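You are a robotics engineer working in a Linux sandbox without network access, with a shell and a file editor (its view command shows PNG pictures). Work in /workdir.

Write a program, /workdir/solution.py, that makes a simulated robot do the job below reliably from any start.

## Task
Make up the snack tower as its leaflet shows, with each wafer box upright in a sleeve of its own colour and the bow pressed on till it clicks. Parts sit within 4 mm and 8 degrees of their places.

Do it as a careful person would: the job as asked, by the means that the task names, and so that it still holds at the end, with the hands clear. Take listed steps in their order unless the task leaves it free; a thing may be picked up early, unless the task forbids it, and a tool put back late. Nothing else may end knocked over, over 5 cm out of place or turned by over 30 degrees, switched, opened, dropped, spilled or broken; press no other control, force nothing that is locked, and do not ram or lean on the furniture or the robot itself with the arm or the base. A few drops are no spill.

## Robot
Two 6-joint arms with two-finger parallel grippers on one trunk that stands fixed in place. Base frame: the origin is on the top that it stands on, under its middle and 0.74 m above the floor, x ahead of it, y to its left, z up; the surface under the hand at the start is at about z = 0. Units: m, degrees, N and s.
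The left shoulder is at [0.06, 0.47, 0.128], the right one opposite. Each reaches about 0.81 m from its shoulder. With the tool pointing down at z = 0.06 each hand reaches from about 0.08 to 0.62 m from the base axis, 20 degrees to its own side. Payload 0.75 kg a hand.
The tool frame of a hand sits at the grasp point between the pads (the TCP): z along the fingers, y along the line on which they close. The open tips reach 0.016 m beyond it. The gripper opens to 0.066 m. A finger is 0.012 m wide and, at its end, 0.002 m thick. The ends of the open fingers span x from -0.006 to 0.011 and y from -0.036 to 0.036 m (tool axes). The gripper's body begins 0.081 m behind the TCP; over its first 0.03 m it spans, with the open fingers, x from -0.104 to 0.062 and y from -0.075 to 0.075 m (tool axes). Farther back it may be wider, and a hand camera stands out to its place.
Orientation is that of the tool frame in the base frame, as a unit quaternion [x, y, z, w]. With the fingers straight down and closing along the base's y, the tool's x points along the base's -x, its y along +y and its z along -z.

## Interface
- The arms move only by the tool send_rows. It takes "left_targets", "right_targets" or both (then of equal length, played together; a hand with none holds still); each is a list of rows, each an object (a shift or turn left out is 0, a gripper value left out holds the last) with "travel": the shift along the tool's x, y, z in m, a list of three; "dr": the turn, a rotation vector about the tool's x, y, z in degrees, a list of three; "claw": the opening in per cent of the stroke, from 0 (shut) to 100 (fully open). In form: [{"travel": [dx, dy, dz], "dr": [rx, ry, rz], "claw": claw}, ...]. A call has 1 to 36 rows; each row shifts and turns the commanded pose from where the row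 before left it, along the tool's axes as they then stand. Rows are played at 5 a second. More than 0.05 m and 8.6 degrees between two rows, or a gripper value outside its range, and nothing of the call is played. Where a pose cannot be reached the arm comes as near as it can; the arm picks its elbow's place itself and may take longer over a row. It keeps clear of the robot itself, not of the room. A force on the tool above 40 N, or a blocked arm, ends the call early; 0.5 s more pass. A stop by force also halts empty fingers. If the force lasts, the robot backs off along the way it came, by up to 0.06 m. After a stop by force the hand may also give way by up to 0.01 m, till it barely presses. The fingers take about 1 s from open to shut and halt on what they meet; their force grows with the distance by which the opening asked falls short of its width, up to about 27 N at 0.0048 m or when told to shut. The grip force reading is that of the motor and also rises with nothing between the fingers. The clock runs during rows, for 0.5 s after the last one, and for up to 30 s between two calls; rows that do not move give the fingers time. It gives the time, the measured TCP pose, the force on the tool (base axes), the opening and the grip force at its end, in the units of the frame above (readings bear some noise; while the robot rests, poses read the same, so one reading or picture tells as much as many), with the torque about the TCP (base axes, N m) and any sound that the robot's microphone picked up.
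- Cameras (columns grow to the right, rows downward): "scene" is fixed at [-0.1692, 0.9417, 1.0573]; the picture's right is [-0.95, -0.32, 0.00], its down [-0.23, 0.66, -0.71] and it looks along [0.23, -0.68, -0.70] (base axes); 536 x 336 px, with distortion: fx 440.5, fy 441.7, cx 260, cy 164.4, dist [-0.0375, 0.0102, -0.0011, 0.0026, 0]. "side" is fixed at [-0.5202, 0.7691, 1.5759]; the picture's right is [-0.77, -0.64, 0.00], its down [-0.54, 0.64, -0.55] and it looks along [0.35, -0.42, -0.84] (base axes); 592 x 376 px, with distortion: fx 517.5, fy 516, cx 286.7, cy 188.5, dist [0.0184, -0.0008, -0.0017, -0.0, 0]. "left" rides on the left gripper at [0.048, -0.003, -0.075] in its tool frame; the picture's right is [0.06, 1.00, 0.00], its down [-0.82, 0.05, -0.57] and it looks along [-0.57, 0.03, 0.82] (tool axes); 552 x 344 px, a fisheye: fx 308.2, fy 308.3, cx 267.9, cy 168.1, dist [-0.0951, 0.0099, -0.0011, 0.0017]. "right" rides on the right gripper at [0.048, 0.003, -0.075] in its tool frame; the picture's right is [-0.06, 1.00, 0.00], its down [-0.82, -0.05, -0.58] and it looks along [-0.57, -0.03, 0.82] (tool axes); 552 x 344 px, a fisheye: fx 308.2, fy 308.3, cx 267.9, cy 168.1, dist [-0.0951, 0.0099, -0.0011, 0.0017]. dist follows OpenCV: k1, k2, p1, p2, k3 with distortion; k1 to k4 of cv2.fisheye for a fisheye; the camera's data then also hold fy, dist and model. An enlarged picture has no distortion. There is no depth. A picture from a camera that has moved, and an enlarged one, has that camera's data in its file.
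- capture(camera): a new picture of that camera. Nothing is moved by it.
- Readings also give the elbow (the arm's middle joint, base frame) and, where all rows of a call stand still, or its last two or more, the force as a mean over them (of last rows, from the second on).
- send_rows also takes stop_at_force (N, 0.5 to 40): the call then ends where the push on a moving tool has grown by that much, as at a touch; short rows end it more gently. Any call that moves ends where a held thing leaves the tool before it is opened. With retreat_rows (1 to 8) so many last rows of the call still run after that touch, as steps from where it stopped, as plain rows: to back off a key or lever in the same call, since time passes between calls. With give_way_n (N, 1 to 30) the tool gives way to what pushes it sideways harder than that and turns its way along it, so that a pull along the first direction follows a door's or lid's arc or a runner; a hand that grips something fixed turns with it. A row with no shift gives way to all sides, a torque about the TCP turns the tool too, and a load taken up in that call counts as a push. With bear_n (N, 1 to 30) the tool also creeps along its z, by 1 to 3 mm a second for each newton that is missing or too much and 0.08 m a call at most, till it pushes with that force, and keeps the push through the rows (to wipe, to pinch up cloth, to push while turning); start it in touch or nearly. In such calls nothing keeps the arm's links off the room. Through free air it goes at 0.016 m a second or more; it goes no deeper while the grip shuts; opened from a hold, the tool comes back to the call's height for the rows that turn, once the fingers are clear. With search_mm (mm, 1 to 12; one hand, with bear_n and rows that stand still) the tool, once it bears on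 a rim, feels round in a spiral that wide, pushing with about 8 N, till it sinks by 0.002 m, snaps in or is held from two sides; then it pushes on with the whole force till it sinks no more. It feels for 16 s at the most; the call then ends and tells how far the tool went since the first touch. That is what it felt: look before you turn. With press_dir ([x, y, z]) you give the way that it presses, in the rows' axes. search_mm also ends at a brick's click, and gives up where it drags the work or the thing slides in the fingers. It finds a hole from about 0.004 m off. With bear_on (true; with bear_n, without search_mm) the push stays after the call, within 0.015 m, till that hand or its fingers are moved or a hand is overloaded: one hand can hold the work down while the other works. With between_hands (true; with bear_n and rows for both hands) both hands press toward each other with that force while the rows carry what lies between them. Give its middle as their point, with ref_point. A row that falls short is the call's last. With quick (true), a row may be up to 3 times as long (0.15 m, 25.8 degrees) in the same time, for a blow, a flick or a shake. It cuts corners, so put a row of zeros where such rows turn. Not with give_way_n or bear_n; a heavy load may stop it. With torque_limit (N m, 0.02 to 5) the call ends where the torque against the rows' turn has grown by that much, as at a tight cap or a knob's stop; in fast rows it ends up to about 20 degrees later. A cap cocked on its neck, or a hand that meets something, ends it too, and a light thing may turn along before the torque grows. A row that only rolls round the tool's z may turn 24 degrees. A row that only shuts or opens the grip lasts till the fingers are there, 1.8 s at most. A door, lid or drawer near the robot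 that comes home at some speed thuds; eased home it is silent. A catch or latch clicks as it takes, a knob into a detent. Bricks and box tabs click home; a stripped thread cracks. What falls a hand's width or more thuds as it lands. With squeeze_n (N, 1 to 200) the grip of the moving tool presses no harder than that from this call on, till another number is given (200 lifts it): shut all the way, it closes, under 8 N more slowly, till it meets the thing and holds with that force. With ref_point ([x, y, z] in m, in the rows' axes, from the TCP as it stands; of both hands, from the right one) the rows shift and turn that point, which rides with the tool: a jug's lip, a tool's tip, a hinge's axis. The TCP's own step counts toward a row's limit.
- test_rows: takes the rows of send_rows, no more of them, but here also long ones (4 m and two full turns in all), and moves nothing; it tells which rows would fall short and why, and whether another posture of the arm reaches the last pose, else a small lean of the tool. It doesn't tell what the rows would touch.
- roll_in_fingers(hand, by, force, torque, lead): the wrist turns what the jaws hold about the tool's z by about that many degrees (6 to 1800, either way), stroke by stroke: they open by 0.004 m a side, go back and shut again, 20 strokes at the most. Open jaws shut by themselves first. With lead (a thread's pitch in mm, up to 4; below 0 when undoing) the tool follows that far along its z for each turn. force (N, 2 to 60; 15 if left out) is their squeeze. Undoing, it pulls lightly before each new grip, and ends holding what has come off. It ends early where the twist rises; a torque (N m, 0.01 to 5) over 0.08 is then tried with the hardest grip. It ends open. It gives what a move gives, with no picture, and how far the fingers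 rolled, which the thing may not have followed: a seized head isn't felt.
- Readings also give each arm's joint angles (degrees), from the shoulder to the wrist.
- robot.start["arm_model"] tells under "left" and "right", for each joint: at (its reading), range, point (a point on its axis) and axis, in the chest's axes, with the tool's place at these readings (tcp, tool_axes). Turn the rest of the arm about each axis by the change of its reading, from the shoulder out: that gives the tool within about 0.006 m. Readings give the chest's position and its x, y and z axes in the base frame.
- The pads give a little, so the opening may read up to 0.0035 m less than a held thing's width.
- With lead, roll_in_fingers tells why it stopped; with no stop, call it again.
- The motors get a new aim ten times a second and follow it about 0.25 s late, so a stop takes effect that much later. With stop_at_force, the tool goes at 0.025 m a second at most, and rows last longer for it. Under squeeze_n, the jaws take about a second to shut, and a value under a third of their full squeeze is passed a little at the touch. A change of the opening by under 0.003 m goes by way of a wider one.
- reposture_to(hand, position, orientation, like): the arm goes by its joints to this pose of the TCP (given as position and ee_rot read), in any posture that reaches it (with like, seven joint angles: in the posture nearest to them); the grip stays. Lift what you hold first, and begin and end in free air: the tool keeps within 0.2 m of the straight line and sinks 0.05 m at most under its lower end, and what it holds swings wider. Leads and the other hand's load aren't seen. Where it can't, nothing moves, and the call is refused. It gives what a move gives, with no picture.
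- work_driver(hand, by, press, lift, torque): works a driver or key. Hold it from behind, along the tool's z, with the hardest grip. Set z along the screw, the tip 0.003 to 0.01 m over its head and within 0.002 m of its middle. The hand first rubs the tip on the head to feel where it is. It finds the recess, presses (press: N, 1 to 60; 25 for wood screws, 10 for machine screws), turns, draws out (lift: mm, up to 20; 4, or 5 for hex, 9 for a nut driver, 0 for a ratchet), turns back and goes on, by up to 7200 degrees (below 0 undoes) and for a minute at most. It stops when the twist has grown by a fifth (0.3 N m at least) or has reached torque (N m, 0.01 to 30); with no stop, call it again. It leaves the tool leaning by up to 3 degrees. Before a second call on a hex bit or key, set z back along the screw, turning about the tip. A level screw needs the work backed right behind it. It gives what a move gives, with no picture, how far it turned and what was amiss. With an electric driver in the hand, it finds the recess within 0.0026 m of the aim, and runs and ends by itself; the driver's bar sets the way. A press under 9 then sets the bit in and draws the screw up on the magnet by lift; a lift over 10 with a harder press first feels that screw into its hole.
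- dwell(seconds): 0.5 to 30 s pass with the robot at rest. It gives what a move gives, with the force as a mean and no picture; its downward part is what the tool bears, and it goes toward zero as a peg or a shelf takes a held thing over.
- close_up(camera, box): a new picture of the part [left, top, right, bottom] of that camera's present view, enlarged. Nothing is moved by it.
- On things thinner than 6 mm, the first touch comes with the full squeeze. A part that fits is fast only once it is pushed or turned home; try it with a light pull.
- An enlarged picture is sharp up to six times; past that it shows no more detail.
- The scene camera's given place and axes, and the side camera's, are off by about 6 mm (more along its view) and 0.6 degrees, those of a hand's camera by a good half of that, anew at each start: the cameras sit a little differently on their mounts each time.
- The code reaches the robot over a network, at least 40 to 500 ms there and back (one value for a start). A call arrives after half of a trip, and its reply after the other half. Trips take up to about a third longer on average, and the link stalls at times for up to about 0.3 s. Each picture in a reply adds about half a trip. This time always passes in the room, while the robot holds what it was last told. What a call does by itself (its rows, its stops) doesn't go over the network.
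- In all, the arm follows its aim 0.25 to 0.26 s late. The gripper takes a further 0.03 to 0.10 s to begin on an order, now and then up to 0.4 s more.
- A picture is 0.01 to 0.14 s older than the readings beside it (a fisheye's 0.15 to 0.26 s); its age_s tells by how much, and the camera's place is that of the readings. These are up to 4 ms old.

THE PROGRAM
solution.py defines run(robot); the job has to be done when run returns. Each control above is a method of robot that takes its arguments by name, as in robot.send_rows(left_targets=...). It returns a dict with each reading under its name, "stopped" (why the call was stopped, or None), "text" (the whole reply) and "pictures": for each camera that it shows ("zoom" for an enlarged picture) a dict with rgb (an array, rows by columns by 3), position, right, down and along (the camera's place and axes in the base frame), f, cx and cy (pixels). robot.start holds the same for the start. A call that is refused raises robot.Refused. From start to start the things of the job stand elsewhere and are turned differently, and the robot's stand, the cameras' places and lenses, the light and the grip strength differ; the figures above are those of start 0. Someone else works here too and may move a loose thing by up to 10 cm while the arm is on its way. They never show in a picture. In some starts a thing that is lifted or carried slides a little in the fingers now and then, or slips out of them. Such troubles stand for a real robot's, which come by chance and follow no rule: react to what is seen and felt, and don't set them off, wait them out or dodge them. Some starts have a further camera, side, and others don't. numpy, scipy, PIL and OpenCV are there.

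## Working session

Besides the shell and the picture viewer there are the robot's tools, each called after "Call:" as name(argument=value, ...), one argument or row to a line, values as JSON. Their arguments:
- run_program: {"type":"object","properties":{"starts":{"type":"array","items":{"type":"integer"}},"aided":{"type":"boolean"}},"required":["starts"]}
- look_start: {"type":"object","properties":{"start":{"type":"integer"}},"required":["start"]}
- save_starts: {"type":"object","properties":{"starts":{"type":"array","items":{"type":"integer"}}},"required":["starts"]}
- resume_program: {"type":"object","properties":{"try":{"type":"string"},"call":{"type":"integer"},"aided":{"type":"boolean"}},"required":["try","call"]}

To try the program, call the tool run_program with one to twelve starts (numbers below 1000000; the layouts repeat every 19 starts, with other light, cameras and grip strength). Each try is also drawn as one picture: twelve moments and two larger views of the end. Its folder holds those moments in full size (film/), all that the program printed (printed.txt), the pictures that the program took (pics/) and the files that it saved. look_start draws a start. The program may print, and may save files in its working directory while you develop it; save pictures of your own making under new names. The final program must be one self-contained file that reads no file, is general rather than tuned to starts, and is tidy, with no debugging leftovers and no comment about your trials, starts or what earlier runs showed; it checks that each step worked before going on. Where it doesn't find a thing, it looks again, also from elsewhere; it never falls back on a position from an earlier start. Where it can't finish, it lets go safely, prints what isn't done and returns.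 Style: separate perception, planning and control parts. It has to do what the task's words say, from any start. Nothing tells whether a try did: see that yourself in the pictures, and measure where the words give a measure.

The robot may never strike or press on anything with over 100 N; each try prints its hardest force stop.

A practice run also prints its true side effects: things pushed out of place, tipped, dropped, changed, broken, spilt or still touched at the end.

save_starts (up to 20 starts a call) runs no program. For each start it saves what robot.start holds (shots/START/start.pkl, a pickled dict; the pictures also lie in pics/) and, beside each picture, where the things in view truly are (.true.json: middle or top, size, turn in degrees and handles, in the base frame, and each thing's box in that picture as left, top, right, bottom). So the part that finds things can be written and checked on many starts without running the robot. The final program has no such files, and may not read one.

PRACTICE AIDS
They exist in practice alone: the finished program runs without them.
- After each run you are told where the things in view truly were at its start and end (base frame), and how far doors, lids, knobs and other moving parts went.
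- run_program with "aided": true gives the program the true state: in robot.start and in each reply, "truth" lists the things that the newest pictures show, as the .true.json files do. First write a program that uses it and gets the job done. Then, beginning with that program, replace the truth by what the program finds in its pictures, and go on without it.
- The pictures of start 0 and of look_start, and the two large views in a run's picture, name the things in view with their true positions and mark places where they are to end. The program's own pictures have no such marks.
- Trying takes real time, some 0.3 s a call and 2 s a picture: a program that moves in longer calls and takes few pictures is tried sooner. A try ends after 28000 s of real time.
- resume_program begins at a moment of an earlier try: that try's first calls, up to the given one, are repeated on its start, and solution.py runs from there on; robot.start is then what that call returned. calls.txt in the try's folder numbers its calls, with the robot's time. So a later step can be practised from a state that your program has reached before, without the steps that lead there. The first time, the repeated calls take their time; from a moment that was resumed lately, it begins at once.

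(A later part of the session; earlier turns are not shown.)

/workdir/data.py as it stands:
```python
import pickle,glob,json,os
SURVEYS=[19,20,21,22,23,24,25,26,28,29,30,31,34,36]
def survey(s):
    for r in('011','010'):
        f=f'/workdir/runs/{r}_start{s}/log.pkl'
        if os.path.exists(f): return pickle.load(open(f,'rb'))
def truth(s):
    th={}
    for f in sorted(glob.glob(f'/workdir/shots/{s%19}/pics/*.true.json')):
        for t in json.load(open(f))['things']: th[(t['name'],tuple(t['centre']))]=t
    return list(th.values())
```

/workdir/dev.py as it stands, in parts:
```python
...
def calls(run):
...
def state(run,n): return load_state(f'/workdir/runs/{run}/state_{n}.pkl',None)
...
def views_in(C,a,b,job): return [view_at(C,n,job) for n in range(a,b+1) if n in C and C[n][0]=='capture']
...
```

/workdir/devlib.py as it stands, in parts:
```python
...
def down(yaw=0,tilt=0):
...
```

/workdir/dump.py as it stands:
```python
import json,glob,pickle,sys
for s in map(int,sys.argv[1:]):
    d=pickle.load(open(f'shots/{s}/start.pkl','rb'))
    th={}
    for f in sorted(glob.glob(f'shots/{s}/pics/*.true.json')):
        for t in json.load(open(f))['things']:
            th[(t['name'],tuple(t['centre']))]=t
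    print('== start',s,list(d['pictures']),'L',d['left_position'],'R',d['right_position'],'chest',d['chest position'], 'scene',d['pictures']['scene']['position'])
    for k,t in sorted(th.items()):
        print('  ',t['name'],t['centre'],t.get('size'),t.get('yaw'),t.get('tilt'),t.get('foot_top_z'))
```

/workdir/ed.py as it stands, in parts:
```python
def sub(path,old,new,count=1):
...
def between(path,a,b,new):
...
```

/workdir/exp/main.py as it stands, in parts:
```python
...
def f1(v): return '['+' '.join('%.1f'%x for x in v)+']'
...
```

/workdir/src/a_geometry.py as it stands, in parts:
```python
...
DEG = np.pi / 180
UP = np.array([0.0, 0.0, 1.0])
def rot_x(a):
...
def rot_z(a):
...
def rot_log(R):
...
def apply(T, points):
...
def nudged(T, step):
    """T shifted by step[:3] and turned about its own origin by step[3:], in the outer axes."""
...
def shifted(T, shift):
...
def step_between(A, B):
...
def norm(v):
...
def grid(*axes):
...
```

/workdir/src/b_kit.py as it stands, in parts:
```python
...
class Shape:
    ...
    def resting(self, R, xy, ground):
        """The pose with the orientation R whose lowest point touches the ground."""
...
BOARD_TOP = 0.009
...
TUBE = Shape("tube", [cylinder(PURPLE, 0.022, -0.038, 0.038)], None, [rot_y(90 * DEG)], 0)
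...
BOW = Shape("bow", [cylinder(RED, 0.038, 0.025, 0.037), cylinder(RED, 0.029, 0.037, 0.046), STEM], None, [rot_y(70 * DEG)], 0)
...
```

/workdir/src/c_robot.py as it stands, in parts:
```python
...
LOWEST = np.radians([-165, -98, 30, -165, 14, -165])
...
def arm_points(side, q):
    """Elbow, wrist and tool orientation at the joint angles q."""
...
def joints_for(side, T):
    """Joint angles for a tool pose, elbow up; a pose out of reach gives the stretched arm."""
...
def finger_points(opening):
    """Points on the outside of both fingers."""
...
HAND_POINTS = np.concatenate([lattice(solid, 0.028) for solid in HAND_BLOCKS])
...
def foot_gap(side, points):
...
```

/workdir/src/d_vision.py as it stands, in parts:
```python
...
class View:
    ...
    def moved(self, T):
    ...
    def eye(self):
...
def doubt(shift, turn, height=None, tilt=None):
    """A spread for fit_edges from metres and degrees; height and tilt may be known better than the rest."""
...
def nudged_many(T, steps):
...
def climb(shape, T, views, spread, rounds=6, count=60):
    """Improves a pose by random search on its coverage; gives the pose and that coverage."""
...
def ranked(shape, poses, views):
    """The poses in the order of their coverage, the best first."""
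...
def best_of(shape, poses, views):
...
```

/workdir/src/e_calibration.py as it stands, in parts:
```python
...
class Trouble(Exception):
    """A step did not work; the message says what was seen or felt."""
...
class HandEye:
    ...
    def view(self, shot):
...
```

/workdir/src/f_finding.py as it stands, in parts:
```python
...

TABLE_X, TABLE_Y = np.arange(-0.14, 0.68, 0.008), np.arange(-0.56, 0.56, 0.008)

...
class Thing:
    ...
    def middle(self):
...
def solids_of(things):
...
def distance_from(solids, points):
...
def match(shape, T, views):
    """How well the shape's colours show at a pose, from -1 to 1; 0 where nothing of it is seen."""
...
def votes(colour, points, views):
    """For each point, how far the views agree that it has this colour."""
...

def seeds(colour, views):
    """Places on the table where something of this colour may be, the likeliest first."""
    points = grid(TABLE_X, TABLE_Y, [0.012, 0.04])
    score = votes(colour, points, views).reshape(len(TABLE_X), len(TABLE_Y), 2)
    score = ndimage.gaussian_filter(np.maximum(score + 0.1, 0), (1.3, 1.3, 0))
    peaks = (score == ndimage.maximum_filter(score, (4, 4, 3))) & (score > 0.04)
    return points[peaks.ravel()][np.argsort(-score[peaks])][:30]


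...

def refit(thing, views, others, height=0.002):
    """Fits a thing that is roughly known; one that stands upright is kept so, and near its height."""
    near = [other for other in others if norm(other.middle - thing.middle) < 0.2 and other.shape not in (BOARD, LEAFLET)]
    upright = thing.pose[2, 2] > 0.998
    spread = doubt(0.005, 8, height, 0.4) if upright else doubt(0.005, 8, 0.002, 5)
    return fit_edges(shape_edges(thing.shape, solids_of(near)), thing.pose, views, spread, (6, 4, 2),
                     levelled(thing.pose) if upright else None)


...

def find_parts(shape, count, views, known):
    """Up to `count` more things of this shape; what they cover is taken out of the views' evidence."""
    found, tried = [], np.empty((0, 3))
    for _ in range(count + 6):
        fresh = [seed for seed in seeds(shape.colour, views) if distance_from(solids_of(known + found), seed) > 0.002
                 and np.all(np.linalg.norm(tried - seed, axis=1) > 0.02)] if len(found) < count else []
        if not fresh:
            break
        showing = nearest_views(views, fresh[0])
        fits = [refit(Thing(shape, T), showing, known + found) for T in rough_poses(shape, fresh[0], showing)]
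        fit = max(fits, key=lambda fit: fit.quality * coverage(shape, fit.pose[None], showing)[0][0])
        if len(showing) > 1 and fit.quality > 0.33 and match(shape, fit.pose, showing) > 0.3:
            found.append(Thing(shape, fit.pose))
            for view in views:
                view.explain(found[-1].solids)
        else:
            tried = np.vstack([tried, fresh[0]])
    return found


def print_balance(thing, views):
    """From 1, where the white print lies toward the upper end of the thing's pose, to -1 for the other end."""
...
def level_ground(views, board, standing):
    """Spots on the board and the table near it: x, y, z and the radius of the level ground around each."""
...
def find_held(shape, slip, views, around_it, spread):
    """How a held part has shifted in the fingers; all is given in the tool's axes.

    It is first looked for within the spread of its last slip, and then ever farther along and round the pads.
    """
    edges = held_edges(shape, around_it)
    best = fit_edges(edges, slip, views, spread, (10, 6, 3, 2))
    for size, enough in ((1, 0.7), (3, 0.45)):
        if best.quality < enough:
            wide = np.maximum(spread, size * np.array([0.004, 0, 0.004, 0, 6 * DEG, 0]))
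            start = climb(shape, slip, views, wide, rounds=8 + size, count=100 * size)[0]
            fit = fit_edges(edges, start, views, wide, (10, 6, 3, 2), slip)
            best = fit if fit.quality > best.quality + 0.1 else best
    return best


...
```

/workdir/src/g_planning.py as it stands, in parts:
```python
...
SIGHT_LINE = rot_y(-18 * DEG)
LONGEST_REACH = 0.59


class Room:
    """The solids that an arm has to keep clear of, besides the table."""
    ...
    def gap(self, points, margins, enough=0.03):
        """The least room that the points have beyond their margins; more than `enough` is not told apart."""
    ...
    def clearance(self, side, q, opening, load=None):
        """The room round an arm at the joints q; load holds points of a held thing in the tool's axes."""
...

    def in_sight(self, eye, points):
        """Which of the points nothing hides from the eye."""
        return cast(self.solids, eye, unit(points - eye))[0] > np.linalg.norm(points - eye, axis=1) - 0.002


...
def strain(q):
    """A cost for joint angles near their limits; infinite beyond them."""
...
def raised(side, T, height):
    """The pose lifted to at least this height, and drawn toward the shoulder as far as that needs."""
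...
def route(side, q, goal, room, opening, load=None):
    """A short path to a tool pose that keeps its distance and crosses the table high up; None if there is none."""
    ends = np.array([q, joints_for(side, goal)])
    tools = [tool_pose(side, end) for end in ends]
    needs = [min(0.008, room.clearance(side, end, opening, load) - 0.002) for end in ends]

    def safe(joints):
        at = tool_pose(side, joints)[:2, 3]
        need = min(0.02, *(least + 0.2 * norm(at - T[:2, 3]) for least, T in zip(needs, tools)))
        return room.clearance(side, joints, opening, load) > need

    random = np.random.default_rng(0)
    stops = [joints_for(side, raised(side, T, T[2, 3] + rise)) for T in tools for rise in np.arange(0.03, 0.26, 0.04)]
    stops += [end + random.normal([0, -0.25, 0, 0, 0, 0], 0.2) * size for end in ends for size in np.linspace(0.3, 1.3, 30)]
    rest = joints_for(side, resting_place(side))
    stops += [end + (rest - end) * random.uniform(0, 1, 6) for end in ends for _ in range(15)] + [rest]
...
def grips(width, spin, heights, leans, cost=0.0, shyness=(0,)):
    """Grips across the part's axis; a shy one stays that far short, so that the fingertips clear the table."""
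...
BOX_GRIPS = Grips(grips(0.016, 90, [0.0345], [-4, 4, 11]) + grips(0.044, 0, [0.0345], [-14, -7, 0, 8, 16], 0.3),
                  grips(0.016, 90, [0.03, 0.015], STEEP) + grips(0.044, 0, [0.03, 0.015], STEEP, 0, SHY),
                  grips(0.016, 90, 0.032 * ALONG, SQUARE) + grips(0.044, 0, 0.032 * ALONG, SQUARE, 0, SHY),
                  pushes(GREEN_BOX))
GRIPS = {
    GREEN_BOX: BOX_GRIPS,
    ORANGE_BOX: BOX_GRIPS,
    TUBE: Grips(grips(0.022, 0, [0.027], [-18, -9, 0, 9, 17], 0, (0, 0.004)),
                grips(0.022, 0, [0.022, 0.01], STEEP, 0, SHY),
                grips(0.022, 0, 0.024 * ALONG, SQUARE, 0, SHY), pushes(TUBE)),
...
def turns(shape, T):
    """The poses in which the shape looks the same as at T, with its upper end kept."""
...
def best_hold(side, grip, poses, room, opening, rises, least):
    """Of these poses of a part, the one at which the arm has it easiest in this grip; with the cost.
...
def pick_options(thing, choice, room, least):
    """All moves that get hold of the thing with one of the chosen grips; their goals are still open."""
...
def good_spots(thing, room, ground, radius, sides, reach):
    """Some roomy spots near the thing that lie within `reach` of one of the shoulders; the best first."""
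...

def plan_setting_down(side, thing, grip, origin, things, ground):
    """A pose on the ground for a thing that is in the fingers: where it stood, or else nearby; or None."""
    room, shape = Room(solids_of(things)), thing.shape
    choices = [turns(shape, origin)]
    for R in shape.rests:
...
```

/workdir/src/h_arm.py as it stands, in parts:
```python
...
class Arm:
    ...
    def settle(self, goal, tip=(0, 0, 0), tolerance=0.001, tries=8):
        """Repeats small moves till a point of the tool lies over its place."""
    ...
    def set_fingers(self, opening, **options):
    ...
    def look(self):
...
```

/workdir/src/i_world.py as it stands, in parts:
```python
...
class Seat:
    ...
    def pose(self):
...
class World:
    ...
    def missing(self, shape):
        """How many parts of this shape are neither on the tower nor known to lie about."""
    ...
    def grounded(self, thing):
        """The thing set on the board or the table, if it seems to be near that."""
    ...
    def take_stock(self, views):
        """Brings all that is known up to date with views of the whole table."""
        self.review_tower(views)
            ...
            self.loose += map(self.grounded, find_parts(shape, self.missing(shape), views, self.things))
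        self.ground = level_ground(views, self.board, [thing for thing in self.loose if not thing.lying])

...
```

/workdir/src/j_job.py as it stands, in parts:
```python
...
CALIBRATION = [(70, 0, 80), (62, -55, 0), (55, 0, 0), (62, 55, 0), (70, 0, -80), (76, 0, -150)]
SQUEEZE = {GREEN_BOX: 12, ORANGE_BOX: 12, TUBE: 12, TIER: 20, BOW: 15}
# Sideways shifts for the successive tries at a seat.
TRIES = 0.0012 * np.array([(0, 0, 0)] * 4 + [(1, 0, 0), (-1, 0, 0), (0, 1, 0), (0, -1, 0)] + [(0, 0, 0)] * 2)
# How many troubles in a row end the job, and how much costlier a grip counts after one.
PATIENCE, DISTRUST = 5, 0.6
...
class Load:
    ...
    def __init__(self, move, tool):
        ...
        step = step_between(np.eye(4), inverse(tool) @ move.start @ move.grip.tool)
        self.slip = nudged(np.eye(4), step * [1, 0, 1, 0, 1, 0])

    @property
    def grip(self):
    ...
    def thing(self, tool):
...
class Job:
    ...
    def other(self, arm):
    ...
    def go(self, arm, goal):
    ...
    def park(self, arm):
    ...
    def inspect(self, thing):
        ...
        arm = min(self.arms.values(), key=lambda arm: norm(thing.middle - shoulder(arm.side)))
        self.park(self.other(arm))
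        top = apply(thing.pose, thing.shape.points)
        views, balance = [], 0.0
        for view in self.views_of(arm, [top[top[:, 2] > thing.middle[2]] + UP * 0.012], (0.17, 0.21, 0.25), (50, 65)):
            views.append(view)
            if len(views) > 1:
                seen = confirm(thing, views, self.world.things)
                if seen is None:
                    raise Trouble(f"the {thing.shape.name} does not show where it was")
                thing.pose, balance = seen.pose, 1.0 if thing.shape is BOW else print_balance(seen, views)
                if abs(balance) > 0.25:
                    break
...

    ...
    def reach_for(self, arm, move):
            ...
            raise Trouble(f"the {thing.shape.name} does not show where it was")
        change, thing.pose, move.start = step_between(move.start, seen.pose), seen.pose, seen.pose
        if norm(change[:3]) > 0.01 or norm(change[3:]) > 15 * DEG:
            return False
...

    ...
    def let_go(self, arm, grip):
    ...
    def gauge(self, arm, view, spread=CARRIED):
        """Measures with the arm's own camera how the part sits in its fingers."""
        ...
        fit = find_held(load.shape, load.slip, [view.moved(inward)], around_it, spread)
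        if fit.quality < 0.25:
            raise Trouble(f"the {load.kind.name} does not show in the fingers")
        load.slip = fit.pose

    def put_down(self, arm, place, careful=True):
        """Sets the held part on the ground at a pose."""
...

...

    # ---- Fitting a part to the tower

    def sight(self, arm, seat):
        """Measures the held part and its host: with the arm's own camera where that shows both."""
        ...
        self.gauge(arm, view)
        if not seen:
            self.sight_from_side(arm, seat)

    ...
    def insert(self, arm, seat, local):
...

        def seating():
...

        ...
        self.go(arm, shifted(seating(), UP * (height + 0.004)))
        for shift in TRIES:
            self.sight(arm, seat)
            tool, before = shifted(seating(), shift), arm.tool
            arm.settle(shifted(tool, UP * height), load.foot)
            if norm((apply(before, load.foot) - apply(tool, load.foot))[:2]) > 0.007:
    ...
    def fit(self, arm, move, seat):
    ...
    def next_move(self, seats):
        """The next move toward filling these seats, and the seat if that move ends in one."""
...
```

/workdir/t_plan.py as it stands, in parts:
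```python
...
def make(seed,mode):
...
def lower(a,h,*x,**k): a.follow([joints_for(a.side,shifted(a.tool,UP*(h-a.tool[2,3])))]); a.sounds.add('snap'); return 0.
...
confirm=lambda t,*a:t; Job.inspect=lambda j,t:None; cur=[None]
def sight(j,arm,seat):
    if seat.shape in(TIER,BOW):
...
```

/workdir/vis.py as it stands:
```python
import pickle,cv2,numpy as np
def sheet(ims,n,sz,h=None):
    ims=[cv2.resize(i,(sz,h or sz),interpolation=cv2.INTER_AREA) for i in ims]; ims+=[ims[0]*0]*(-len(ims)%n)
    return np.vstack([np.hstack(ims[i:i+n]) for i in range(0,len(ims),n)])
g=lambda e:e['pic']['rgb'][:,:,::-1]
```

```bash
cd /workdir; export OMP_NUM_THREADS=1 OPENBLAS_NUM_THREADS=1; cp -r src src_020; python3 - <<'E'
from ed import *
# --- finding
sub('f_finding.py',"TABLE_X, TABLE_Y = np.arange(-0.14, 0.68, 0.008), np.arange(-0.56, 0.56, 0.008)",
 "TABLE = np.arange(-0.14, 0.68, 0.008), np.arange(-0.56, 0.56, 0.008), (0.012, 0.04)")
between('f_finding.py','def seeds(colour, views):','def refit(','''def seeds(colour, views, space=TABLE):
    """Places in a grid where something of this colour may be, the likeliest first."""
    points = grid(*space)
    score = votes(colour, points, views).reshape([len(axis) for axis in space])
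    score = ndimage.gaussian_filter(np.maximum(score + 0.1, 0), (1.3, 1.3, 0))
    peaks = (score == ndimage.maximum_filter(score, (4, 4, 3))) & (score > 0.04)
    return points[peaks.ravel()][np.argsort(-score[peaks])][:30]


def resting_poses(shape, seed, views):
    """For each way in which the shape can rest, its best pose near a seed."""
    shifts = np.arange(-2, 3) * 0.009
    for R in shape.rests:
        period = shape.period if R[2, 2] > 0.99 else 2 * np.pi if shape is BOW else np.pi
        steps = grid(shifts, shifts, [0], [0], [0], np.arange(0, period + 1e-6, 16 * DEG))
        centred = seed[:2] - R[:2, 2] * (shape.bottom + shape.top) / 2
        T = best_of(shape, nudged_many(shape.resting(R, centred, BOARD_TOP / 2), steps), views)
        yield climb(shape, T, views, doubt(0.005, 8, 0.003, 0 if R[2, 2] > 0.99 else 5))[0]


def tumbled_poses(shape, seed, views):
    """The best poses near a seed for a part that may lie in any way but upside down."""
    random, count = np.random.default_rng(0), 4000
    steps = np.c_[random.normal(size=(count, 3)) * 0.01, Rotation.from_quat(random.normal(size=(count, 4))).as_rotvec()]
    poses = nudged_many(pose(seed), steps) @ pose(-UP * (shape.bottom + shape.top) / 2)
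    for T in ranked(shape, poses[poses[:, 2, 2] > -0.2], views)[:5]:
        yield climb(shape, T, views, doubt(0.006, 12), 8)[0]


''')
sub('f_finding.py','def find_parts(shape, count, views, known):','def find_parts(shape, count, views, known, space=TABLE, rough_poses=resting_poses):')
sub('f_finding.py',"""        fresh = [seed for seed in seeds(shape.colour, views) if distance_from(solids_of(known + found), seed) > 0.002
                 and np.all(np.linalg.norm(tried - seed, axis=1) > 0.02)] if len(found) < count else []
""","""        fresh = [seed for seed in (seeds(shape.colour, views, space) if len(found) < count else [])
                 if distance_from(solids_of(known + found), seed) > 0.002
                 and np.all(np.linalg.norm(tried - seed, axis=1) > 0.02)]
""")
sub('f_finding.py',"            best = fit if fit.quality > best.quality + 0.1 else best","            best = fit if fit.quality > best.quality + 0.1 and fit.samples > 0.7 * best.samples else best")
sub('i_world.py',"""        self.ground = level_ground(""","""        near = np.arange(-0.14, 0.141, 0.008)
        tower = self.base.pose[0, 3] + near, self.base.pose[1, 3] + near, np.arange(0.025, self.tower_top, 0.012)
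        for shape in {seat.shape for seat in self.open_seats}:
            self.loose += find_parts(shape, self.missing(shape), views, self.things, tower, tumbled_poses)
        self.ground = level_ground(""")
# --- planning
sub('g_planning.py',"""    needs = [min(0.008, room.clearance(side, end, opening, load) - 0.002) for end in ends]
""","""    needs = [min(0.008, room.clearance(side, end, opening, load) - 0.002) for end in ends]
    if needs[1] < TOUCHING - 0.002:
        return None
""")
sub('g_planning.py',"LONGEST_REACH = 0.59\n","LONGEST_REACH = 0.59\nTOUCHING = -0.005\n")
sub('g_planning.py',"""    def in_sight(self, eye, points):""","""    def admits(self, side, tool, opening):
        q = joints_for(side, tool)
        return q[2] > LOWEST[2] - 6 * DEG and self.clearance(side, q, opening) > TOUCHING

    def in_sight(self, eye, points):""")
sub('g_planning.py',"grips(0.022, 0, [0.027], [-18, -9, 0, 9, 17], 0, (0, 0.004)),","grips(0.022, 0, [0.027], [-9, 0], 0, (0, 0.004)) + grips(0.022, 0, [0.027], [-17, 7], 0.25, (0, 0.004)),")
between('g_planning.py','def plan_setting_down(',None,'''def places_to_set_down(side, thing, grip, origin, things, ground):
    """Poses on the ground for a thing that is in the fingers: where it stood, and then nearby."""
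    room, shape = Room(solids_of(things)), thing.shape
    choices = [turns(shape, origin)]
    for R in shape.rests:
        radius = np.linalg.norm((shape.corners @ R.T)[:, :2], axis=1).max() + 0.003
        choices += [[T for yaw in np.arange(0, 360, 22.5) * DEG
                     for T in turns(shape, shape.resting(rot_z(yaw) @ R, spot[:2], spot[2]))]
                    for spot in good_spots(thing, room, ground, radius, [side], 0.42)]
    places = (best_hold(side, grip, poses, room, grip.release, (0.001, 0.03), -0.002)[1] for poses in choices)
    return (place for place in places if place is not None)
''')
# --- job
sub('j_job.py',"TUBE: 12,","TUBE: 18,")
sub('j_job.py',"""# Sideways shifts for the successive tries at a seat.
TRIES = 0.0012 * np.array([(0, 0, 0)] * 4 + [(1, 0, 0), (-1, 0, 0), (0, 1, 0), (0, -1, 0)] + [(0, 0, 0)] * 2)
""","""# The successive tries at a seat: a sideways shift in mm, and whether the other camera looks on from the side.
TRIES = [(0, 0, False)] * 3 + [(0, 0, True), (1.2, 0, False), (-1.2, 0, False), (0, 1.2, False), (0, -1.2, False),
                               (0, 0, True), (0, 0, False)]
""")
sub('j_job.py',"""        self.slip = nudged(np.eye(4), step * [1, 0, 1, 0, 1, 0])
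""","""        self.slip, self.set_downs = nudged(np.eye(4), step * [1, 0, 1, 0, 1, 0]), 0

    @property
    def swung(self):
        return norm(rot_log(self.slip[:3, :3])) > 8 * DEG
""")
sub('j_job.py',"""        self.park(self.other(arm))
        self.go(arm, raised(arm.side, move.start @ grip.tool, (move.start @ grip.tool)[2, 3] + 0.05))
        arm.set_fingers(grip.opening)
""","""        self.park(self.other(arm))
        if arm.opening > grip.opening:
            arm.set_fingers(grip.opening)
        self.go(arm, raised(arm.side, move.start @ grip.tool, (move.start @ grip.tool)[2, 3] + 0.05))
        if arm.opening < grip.opening - 0.002:
            arm.set_fingers(grip.opening)
""")
sub('j_job.py',"""        change, thing.pose, move.start = step_between(move.start, seen.pose), seen.pose, seen.pose
""","""        change = step_between(move.start, seen.pose)
        thing.pose, move.start = self.world.grounded(seen).pose, seen.pose
""")
sub('j_job.py',"""                thing.pose, balance = seen.pose, 1.0 if thing.shape is BOW else print_balance(seen, views)
""","""                thing.pose = self.world.grounded(seen).pose
                balance = 1.0 if thing.shape is BOW else print_balance(seen, views)
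""")
sub('j_job.py',"""        if fit.quality < 0.25:
            raise Trouble(f"the {load.kind.name} does not show in the fingers")
        load.slip = fit.pose
""","""        if fit.quality > 0.3:
            load.slip = fit.pose
        elif match(load.shape, load.slip, [view.moved(inward)]) < 0.2:
            raise Trouble(f"the {load.kind.name} does not show in the fingers")
""")
between('j_job.py','    def put_down(self, arm, place, careful=True):','    # ---- Fitting a part to the tower','''    def setting_pose(self, arm, place):
        """The tool pose that sets the held part at a place; it makes up for a slip as far as there is room."""
        planned, room = place @ arm.load.planned.tool, self.room(arm)
        poses = (nudged(planned, share * step_between(planned, place @ arm.load.grip.tool)) for share in (1, 0.7, 0.4))
        return next((T for T in poses if room.admits(arm.side, T, arm.opening)), planned)

    def put_down(self, arm, place, careful=True):
        """Sets the held part on the ground at a pose."""
        load, ground = arm.load, apply(place, arm.load.kind.corners)[:, 2].min()

        def hovering(height):
            tool = self.setting_pose(arm, place)
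            return shifted(tool, UP * (height + max(0, ground - apply(tool, load.points)[:, 2].min())))

        self.go(arm, hovering(0.025))
        if careful:
            self.gauge(arm, arm.look())
        arm.settle(hovering(0.012), tolerance=0.002)
        arm.lower(self.setting_pose(arm, place)[2, 3], 0.004, beyond=0.002 if careful else 0.008)
        self.let_go(arm, load.grip)
        self.world.loose.append(Thing(load.kind, place, inspected=True))

    def set_aside(self, arm):
        """Puts a part that could not be fitted back where it was; each further try is at another free spot."""
        load, world = arm.load, self.world
        places = places_to_set_down(arm.side, load.thing(arm.tool), load.grip, load.origin, world.things, world.ground)
        load.set_downs += 1
        self.put_down(arm, [load.origin, *itertools.islice(places, load.set_downs)][-1], careful=False)

''')
sub('j_job.py',"""    def sight(self, arm, seat):""","""    def sight(self, arm, seat, from_side=False):""")
sub('j_job.py',"""        if not seen:
            self.sight_from_side""","""        if from_side or arm.load.swung or not seen:
            self.sight_from_side""")
sub('j_job.py',"""        for shift in TRIES:
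            self.sight(arm, seat)
            tool, before = shifted(seating(), shift), arm.tool
""","""        for x, y, from_side in TRIES:
            self.sight(arm, seat, from_side)
            tool, before = shifted(seating(), [x / 1000, y / 1000, 0]), arm.tool
            if load.swung and not self.room(arm).admits(arm.side, tool, arm.opening):
                raise Trouble(f"the {seat.shape.name} has swung too far in the fingers")
""")
E
sed -i 's/def sight(j,arm,seat):/def sight(j,arm,seat,*a):/' t_plan.py
cat > t_stock.py <<'E'
"""t_stock.py RUN STATE lo hi : take_stock on recorded views"""
exec(open('/workdir/dev.py').read())
run=sys.argv[1]; n,lo,hi=map(int,sys.argv[2:5]); C=calls(run); job=state(run,n); w=job.world
if len(sys.argv)>5: w.loose=[]
V=views_in(C,lo,hi,job); t=time.time(); w.take_stock(V)
print(len(V),'%.0fs'%(time.time()-t),' '.join('%s%s%s'%(t.shape.name[:2],f1(t.middle*1e3),f1(t.pose[:3,2]) if t.pose[2,2]<.99 else '') for t in w.loose),[w.missing(s) for s in GRIPS])
E
ls runs/020_start40/state_[6-9]*; python3 t_stock.py 020_start40 732 660 696;  python3 t_stock.py 020_start40 732 697 732; python3 t_stock.py 020_start39 107 13 70 fresh
```

```text
runs/020_start40/state_70.pkl
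runs/020_start40/state_732.pkl
runs/020_start40/state_808.pkl
runs/020_start40/state_884.pkl
runs/020_start40/state_960.pkl
18 12s tu[399.5 12.8 155.6][0.1 0.8 0.6] [0, 0, 0, 0, 0]
18 13s tu[398.7 13.5 156.7][0.1 0.8 0.6] [0, 0, 0, 0, 0]
25 25s gr[74.9 106.2 9.2][1.0 0.3 -0.0] gr[424.6 -21.3 56.5] gr[80.2 257.3 9.3][1.0 0.0 0.0] or[543.7 290.1 10.5][1.0 0.1 -0.0] or[428.4 354.5 8.8][0.3 1.0 -0.0] or[91.7 206.6 23.0][1.0 0.1 0.0] tu[111.3 -316.0 38.0] tu[68.6 -164.6 38.0] tu[281.6 104.3 47.0] tu[426.9 -72.1 47.0] up[390.8 -346.1 45.5] bo[377.2 149.4 32.0] [0, 0, 0, 0, 0]
```

```bash
cd /workdir; export OMP_NUM_THREADS=1 OPENBLAS_NUM_THREADS=1; cat > /tmp/a.py <<'E'
exec(open('/workdir/dev.py').read())
run='020_start40'; C=calls(run); job=state(run,732); w=job.world; w.take_stock(views_in(C,697,732,job))
th=w.loose[0]
for flip in(0,1):
    th.pose=th.pose@pose(R=rot_x(np.pi*flip)); th.inspected=True
    for g in('fitting','standing','laying'): print(g,[(p.side,round(p.cost,1)) for p in pick_options(th,getattr(GRIPS[TUBE],g),Room(solids_of(w.things)),-.003)])
    try: m,s=job.next_move(w.open_seats); print(m.side,m.cost,f1(m.goal[:3,3]*1e3),m.goal[2,2])
    except Trouble as e: print(e)
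E
python3 /tmp/a.py & (timeout 550 python3 t_plan.py tR 0 1 2 3 4 5 6 7 8 9 > /tmp/p1.txt 2>&1) ; wait; cat /tmp/p1.txt
```

```text
fitting [('left', np.float64(1.1)), ('left', np.float64(1.2)), ('left', np.float64(1.3)), ('left', np.float64(1.4)), ('left', np.float64(1.5)), ('left', np.float64(1.6)), ('left', np.float64(1.7)), ('left', np.float64(1.8))]
standing [('left', np.float64(1.6)), ('left', np.float64(1.7)), ('left', np.float64(1.9)), ('left', np.float64(2.0)), ('left', np.float64(2.2)), ('left', np.float64(2.3)), ('left', np.float64(2.5)), ('left', np.float64(2.7)), ('left', np.float64(3.4)), ('left', np.float64(3.6)), ('left', np.float64(3.8)), ('left', np.float64(3.8)), ('left', np.float64(3.9)), ('left', np.float64(4.4))]
laying []
left 4.1172036908678 [389.2 28.9 162.3] 0.9999806539451064
fitting []
standing []
laying []
no way is found to bring a tube to its place
0 43s orL^4.3 orL_1.6 orL^2.6
1 48s orL^2.6 grL^4.3 orL_3.5 grL^4.3 orL^4.3 orL^4.3
2 46s grL^4.5 orL>0.9 tuR>0.8
3 42s orL_3.3 grL^4.6 grL=3.2 orL^4.4 tuR^4.9
4 38s 
5 46s grL^4.3 tuR=3.7
6 43s orL^2.6 grL^4.3
7 34s grL^4.3 tuR^3.7
8 47s grL^4.8 tuR>1.0
9 50s orL_3.7 orL^4.3 tuR^3.5
```

```bash
cd /workdir; export OMP_NUM_THREADS=1 OPENBLAS_NUM_THREADS=1; (timeout 550 python3 t_plan.py tR 10 11 12 13 14 > /tmp/p1.txt 2>&1) & (timeout 550 python3 t_plan.py tR 15 16 17 18 > /tmp/p2.txt 2>&1) ; wait; cat /tmp/p1.txt /tmp/p2.txt
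```

```text
10 51s grL^4.3 grL_3.7 grL^4.5 tuR_3.0 tuR>1.2 tuR^4.2
11 57s grL_3.7 grLP1.2 grL_3.6 grL^4.5 grL^4.4
12 39s 
13 14s orL^4.3 FAIL no way is found to bring a green box to its place gr[151.6 377.6 47.5]
14 36s tuR_3.2 tuR^3.8
15 39s orL_2.4 orL^2.3 tuR>1.3
16 50s grL^4.3 tuR>3.8 tuR^3.8
17 46s grL=4.0 grL_1.4 orL^4.4 grL^2.5 grL=3.8 tuR^3.5
18 41s tuR>0.8 tuR>0.8
```

```bash
cd /workdir; export OMP_NUM_THREADS=1 OPENBLAS_NUM_THREADS=1; python3 dump.py 13 | grep -E "wafer|board|base"; python3 t_plan.py t 13 32 51 70 89; cat > /tmp/a.py <<'E'
__name__='x'
exec(open('/workdir/t_plan.py').read())
job=make(13,'t'); w=job.world
th=min(w.loose,key=lambda t:norm(t.middle[:2]-[.15,.377])); print(th.pose)
for t in w.loose: print(t.shape.name,f1(t.middle*1e3),t.lying)
for g in('fitting','standing'): print(g,[(p.side,p.grip.width,round(p.cost,1)) for p in pick_options(th,getattr(GRIPS[th.shape],g),Room(solids_of(w.things)),-.003)])
E
python3 /tmp/a.py
```

```text
   tower base [0.272, 0.006, 0.073] [0.196, 0.196, 0.127] -121.0 0 [0.009, 0.136]
   tower kit board [0.259, -0.035, 0.011] [0.64, 0.3, 0.021] -90.0 0 [0.0, 0.021]
   wafer box [-0.055, 0.126, 0.048] [0.044, 0.016, 0.095] -97.0 0 [0.0, 0.095]
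   wafer box [0.027, 0.179, 0.048] [0.044, 0.016, 0.095] 25.0 0 [0.0, 0.095]
   wafer box [0.141, 0.369, 0.048] [0.044, 0.016, 0.095] 9.0 0 [0.0, 0.095]
   wafer box [0.206, 0.335, 0.048] [0.044, 0.016, 0.095] 103.0 0 [0.0, 0.095]
   wafer box [0.217, 0.175, 0.057] [0.044, 0.016, 0.095] -14.0 0 [0.009, 0.104]
   wafer box [0.373, 0.368, 0.01] [0.044, 0.016, 0.095] 163.0 91 [0.0, 0.02]
13 4s orL^4.3 FAIL no way is found to bring a green box to its place gr[151.6 377.6 47.5]
32 4s grL^4.3 FAIL no way is found to bring a orange box to its place or[131.0 372.4 47.5]
51 7s orL=3.2 grL^4.3
70 3s orL^4.3 FAIL no way is found to bring a orange box to its place or[136.7 374.8 47.5]
89 3s grL^4.3 FAIL no way is found to bring a orange box to its place or[143.2 376.0 47.5]
[[-0.16 -0.99  0.    0.15]
 [ 0.99 -0.16  0.    0.38]
 [ 0.    0.    1.    0.05]
 [ 0.    0.    0.    1.  ]]
upper tier [345.8 -215.5 45.5] False
green box [151.6 377.6 47.5] False
orange box [35.2 188.1 47.5] False
green box [226.2 183.2 56.5] False
orange box [-46.5 135.2 47.5] False
green box [215.5 343.0 47.5] False
orange box [381.4 374.7 8.0] True
tube [247.5 -415.1 38.0] False
tube [179.2 -362.5 38.0] False
tube [126.3 -250.2 47.0] False
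tube [42.2 -298.4 38.0] False
bow [522.0 231.0 23.0] False
fitting []
standing []
```

```bash
cd /workdir; export OMP_NUM_THREADS=1 OPENBLAS_NUM_THREADS=1; cat > /tmp/a.py <<'E'
__name__='x'
exec(open('/workdir/t_plan.py').read())
job=make(89,'t'); w=job.world
th=min(w.loose,key=lambda t:norm(t.middle[:2]-[.15,.377])); print(th.pose); room=Room(solids_of([th,w.board]))
for g in [*BOX_GRIPS.fitting,*BOX_GRIPS.standing[:6]]:
    for T in turns(th.shape,th.pose):
        tool=T@g.tool; q=joints_for('left',tool); F=apply(tool,finger_points(g.opening)); H=apply(tool,HAND_POINTS); e,wr,_=arm_points('left',q)
        print(g.width,round(np.arctan2(g.tool[2,0],-g.tool[2,2])/DEG),f1(q/DEG),'%.1f'%strain(q),'foot',f1(np.array([foot_gap('left',F),foot_gap('left',H),room.gap(F,0*F[:,0]+.001),room.gap(H,0*H[:,0]+.008),room.gap(np.linspace(wr,(e+wr)/2,5),np.full(5,.04))])*1e3))
E
python3 /tmp/a.py; ls exp; ls *.py
```

```text
[[-0.16 -0.99  0.    0.14]
 [ 0.99 -0.16  0.    0.38]
 [ 0.    0.    1.    0.05]
 [ 0.    0.    0.    1.  ]]
0.016 -4 [-44.7 -40.4 151.4 -3.4 71.4 127.5] 0.1 foot [-13.5 58.9 7.0 -10.6 30.0]
0.016 -4 [-52.7 -43.5 152.8 3.8 68.8 -63.0] 0.1 foot [-14.5 58.9 7.0 -10.5 30.0]
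0.016 4 [-56.1 -44.4 153.3 3.9 69.5 113.6] 0.1 foot [-14.5 58.2 7.0 -17.8 30.0]
0.016 4 [-42.0 -39.0 150.9 -3.3 70.7 -49.8] 0.1 foot [-13.5 58.2 7.0 -2.0 30.0]
0.016 11 [-68.1 -46.4 154.9 11.5 69.5 99.0] 0.2 foot [-14.3 54.1 4.8 -21.9 30.0]
0.016 11 [-34.7 -34.2 149.1 -7.9 73.2 -40.9] 0.0 foot [-12.6 54.1 7.0 5.8 30.0]
0.044 -14 [-57.1 -30.9 147.3 5.8 76.5 -158.0] 0.5 foot [-10.0 54.5 7.0 25.9 30.0]
0.044 -14 [-32.6 -52.1 156.9 -11.4 66.2 52.2] 0.2 foot [-9.1 48.7 7.0 -13.6 30.0]
0.044 -7 [-53.0 -37.0 149.9 3.4 73.3 -153.2] 0.3 foot [-9.7 57.8 7.0 16.9 30.0]
0.044 -7 [-42.5 -46.9 154.3 -4.7 67.1 40.1] 0.1 foot [-8.7 57.4 7.0 -8.8 30.0]
0.044 0 [-47.5 -43.0 152.5 0.0 70.4 -146.5] 0.2 foot [-9.2 60.0 7.0 9.0 30.0]
0.044 0 [-49.5 -41.1 151.7 0.0 69.4 31.5] 0.1 foot [-9.3 60.0 7.0 -2.7 30.0]
0.044 8 [-38.4 -49.4 155.5 -5.8 68.1 -135.5] 0.2 foot [-8.6 56.0 7.0 -5.2 30.0]
0.044 8 [-55.0 -34.2 148.7 3.7 72.7 24.7] 0.0 foot [-9.8 56.0 7.0 6.4 30.0]
0.044 16 [-24.9 -54.7 158.5 -14.3 67.8 -119.4] 0.3 foot [-9.7 50.2 0.2 -17.2 30.0]
0.044 16 [-59.0 -27.2 145.8 6.1 76.4 19.8] 0.0 foot [-10.6 50.7 7.0 17.6 30.0]
0.016 -65 [-13.8 8.6 137.0 -20.7 97.1 167.3] inf foot [-13.7 19.6 7.0 30.0 30.0]
0.016 -65 [-129.0 -7.9 160.1 37.4 86.6 -161.7] 1.1 foot [-18.6 -31.1 -1.1 -37.1 30.0]
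0.016 -55 [-15.4 0.5 139.2 -19.8 92.7 164.5] 1.0 foot [-13.6 23.2 7.0 30.0 30.0]
0.016 -55 [-124.1 -19.9 160.4 36.9 85.0 -152.2] 0.6 foot [-18.2 -19.0 -1.1 -37.1 30.0]
0.016 -45 [-17.7 -7.8 141.6 -18.6 88.1 161.0] 0.7 foot [-13.4 25.1 7.0 30.0 30.0]
0.016 -45 [-116.5 -30.7 160.2 35.5 82.4 -140.6] 0.4 foot [-18.1 -2.5 -0.8 -36.1 30.0]
0.016 45 [-118.4 -28.5 160.3 34.6 81.3 36.8] 0.4 foot [-18.9 -10.5 -1.1 -37.1 30.0]
0.016 45 [-17.1 -6.0 141.0 -18.2 87.0 -18.1] 0.0 foot [-13.7 24.3 7.0 30.0 30.0]
0.016 55 [-125.4 -17.3 160.4 36.1 83.4 25.6] 0.4 foot [-18.5 -19.0 -1.1 -36.9 30.0]
0.016 55 [-14.9 2.3 138.7 -19.4 91.5 -14.8] 0.0 foot [-13.9 21.6 7.0 29.9 30.0]
0.016 65 [-129.8 -5.2 159.9 36.8 84.8 16.4] 0.4 foot [-20.9 -26.1 -1.0 -37.1 30.0]
0.016 65 [-13.5 10.4 136.5 -20.4 95.9 -12.1] 0.0 foot [-13.6 23.4 7.0 4.9 30.0]
body.py
bow.py
ctl.py
main.py
rec.py
calib_tower.py
cols.py
data.py
dev.py
devlib.py
dump.py
ed.py
eng.py
errm.py
fingerfit.py
mk_held.py
solution.py
stats.py
t1.py
t2.py
t3.py
t_b.py
t_body.py
t_bow.py
t_cal.py
t_cal2.py
t_cal3.py
t_col.py
t_ctl.py
t_dims.py
t_find.py
t_plan.py
t_stock.py
t_sync.py
t_tier.py
t_track.py
vis.py
```

```bash
cd /workdir; cat exp/body.py; cat t_body.py; ls runs/019_start4 | head -20; cat runs/019_start4/*.txt | head -60 | cut -c1-220
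```

```text
import pickle
def run(robot):
    rng=np.random.default_rng(2); out=[]; side='right'
    arm=Arm(robot,side,set())
    arm.synchronise(joints_for(side,pose([.25,-.3,.25],pointing_down())))
    arm.set_fingers(.038)
    while len(out)<450:
        mast=len(out)>=340
        if len(out)==280: arm.set_fingers(.066)
        c=np.zeros(3) if mast else shoulder(side)*[1,1,0]
        a=rng.uniform(-1.9,.2) if mast else rng.uniform(-.3,1.9); out_dir=rot_z(a)[:,0]
        R=pointing_down(rng.uniform(-np.pi,np.pi),rng.uniform(-.8,.8)*rng.choice([.3,.5,1]))
        z=rng.uniform(.02,.2) if mast else rng.uniform(.015,.11)
        line=[pose(c+out_dir*r+UP*z,R) for r in np.arange(.245,.02 if mast else .06,-.008)][:28]
        qs=[joints_for(side,T) for T in line]
        if not within_limits(qs[0]) or np.abs(np.diff(qs,axis=0)).max()>.5 or apply(line[0],HAND_POINTS)[:,2].min()<.01: continue
        path=[tool_pose(side,x) for x in np.linspace(arm.aim,qs[0],7)]+line[1:]
        try: r=robot.test_rows(right_targets=rows_along(path))
        except robot.Refused as e: r={'text':'REFUSED '+str(e)}
        out.append((path,arm.opening,r['text']))
    pickle.dump((out,robot.start['arm_model']),open('body.pkl','wb'))
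exec(open('dev.py').read())
import re
D,model=pickle.load(open('runs/019_start4/body.pkl','rb'))
B=[]
for i,(path,op,t) in enumerate(D):
    m=re.search(r'\(row (\d+): [^;]*; short by ([\d.]+) m and ([\d.]+)',t)
    if not m: continue
    k,s=int(m[1]),float(m[2])
    if k<8 or float(m[3])>.5: continue
    T=shifted(path[k],unit(path[k-1][:3,3]-path[k][:3,3])*s); B.append((T,i>=340,op))
print(len(B))
Tb=np.array([b[0] for b in B if not b[1]]); Tm=np.array([b[0] for b in B if b[1]]); ops=np.array([b[2] for b in B if not b[1]])
def dist(Ts,pts,c,h):
    P=np.einsum('nij,kj->nki',Ts[:,:3,:3],pts)+Ts[:,None,:3,3]-c
    return np.sqrt(P[...,0]**2+P[...,1]**2+np.maximum(P[...,2]-h,0)**2)
sh=shoulder('right')*[1,1,0]
def parts(x,Ts,c=sh,h=None,dr=0):
    h=x[0] if h is None else h
    f=dist(Ts,np.linspace([0,0,x[1]],[0,0,-.065],9),c,h).min(1)-x[2]
    b=dist(Ts,np.linspace([x[9],0,x[3]],[x[9],0,-.2],9),c,h).min(1)-x[4]
    r=dist(Ts,np.linspace([0,-x[5],x[6]],[0,x[5],x[6]],9),c,h).min(1)-x[7]
    return np.array([f,b,r])-dr
if __name__=='__main__':
    x0=np.array([.064,.0,.122,-.065,.153,.075,-.065,.128,0,0])
    s=least_squares(lambda x:np.r_[parts(x,Tb).min(0),1e-3*(x-x0)],x0,loss='soft_l1',f_scale=.001,x_scale=.01); x=s.x; print(f1(x*1e3))
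    e=parts(x,Tb); print(np.percentile(e.min(0)*1e3,[0,2,10,25,50,75,90,98,100]),np.bincount(e.argmin(0)))
    for i in np.argsort(-np.abs(e.min(0)))[:25]:
        T=Tb[i]; loc=inverse(T)@np.r_[sh+UP*.06,1]; print(f1(e[:,i]*1e3),'z%.0f op%.0f'%(T[2,3]*1e3,ops[i]*1e3),'base in tool',f1(loc[:3]*1e3),f1(joints_for('right',T)/DEG))
body.pkl
calls.txt
film
film.png
pics
printed.txt
solution.py
1 2.0 s reposture_to
2 3.6 s send_rows
3 3.9 s test_rows
4 4.1 s test_rows
5 4.4 s test_rows
6 4.7 s test_rows
7 5.0 s test_rows
8 5.3 s test_rows
9 5.5 s test_rows
10 5.8 s test_rows
11 6.0 s test_rows
12 6.3 s test_rows
13 6.5 s test_rows
14 6.8 s test_rows
15 7.1 s test_rows
16 7.3 s test_rows
17 7.6 s test_rows
18 7.8 s test_rows
19 8.1 s test_rows
20 8.4 s test_rows
21 8.6 s test_rows
22 8.9 s test_rows
23 9.2 s test_rows
24 9.4 s test_rows
25 9.7 s test_rows
26 9.9 s test_rows
27 10.2 s test_rows
28 10.5 s test_rows
29 10.8 s test_rows
30 11.0 s test_rows
31 11.3 s test_rows
32 11.6 s test_rows
33 11.9 s test_rows
34 12.2 s test_rows
35 12.4 s test_rows
36 12.7 s test_rows
37 12.9 s test_rows
38 13.2 s test_rows
39 13.5 s test_rows
40 13.8 s test_rows
41 14.1 s test_rows
42 14.4 s test_rows
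43 14.6 s test_rows
44 14.9 s test_rows
45 15.2 s test_rows
46 15.4 s test_rows
47 15.7 s test_rows
48 16.0 s test_rows
49 16.3 s test_rows
50 16.6 s test_rows
51 16.8 s test_rows
52 17.1 s test_rows
53 17.4 s test_rows
54 17.7 s test_rows
55 17.9 s test_rows
56 18.2 s test_rows
57 18.5 s test_rows
58 18.8 s test_rows
59 19.0 s test_rows
60 19.3 s test_rows
```

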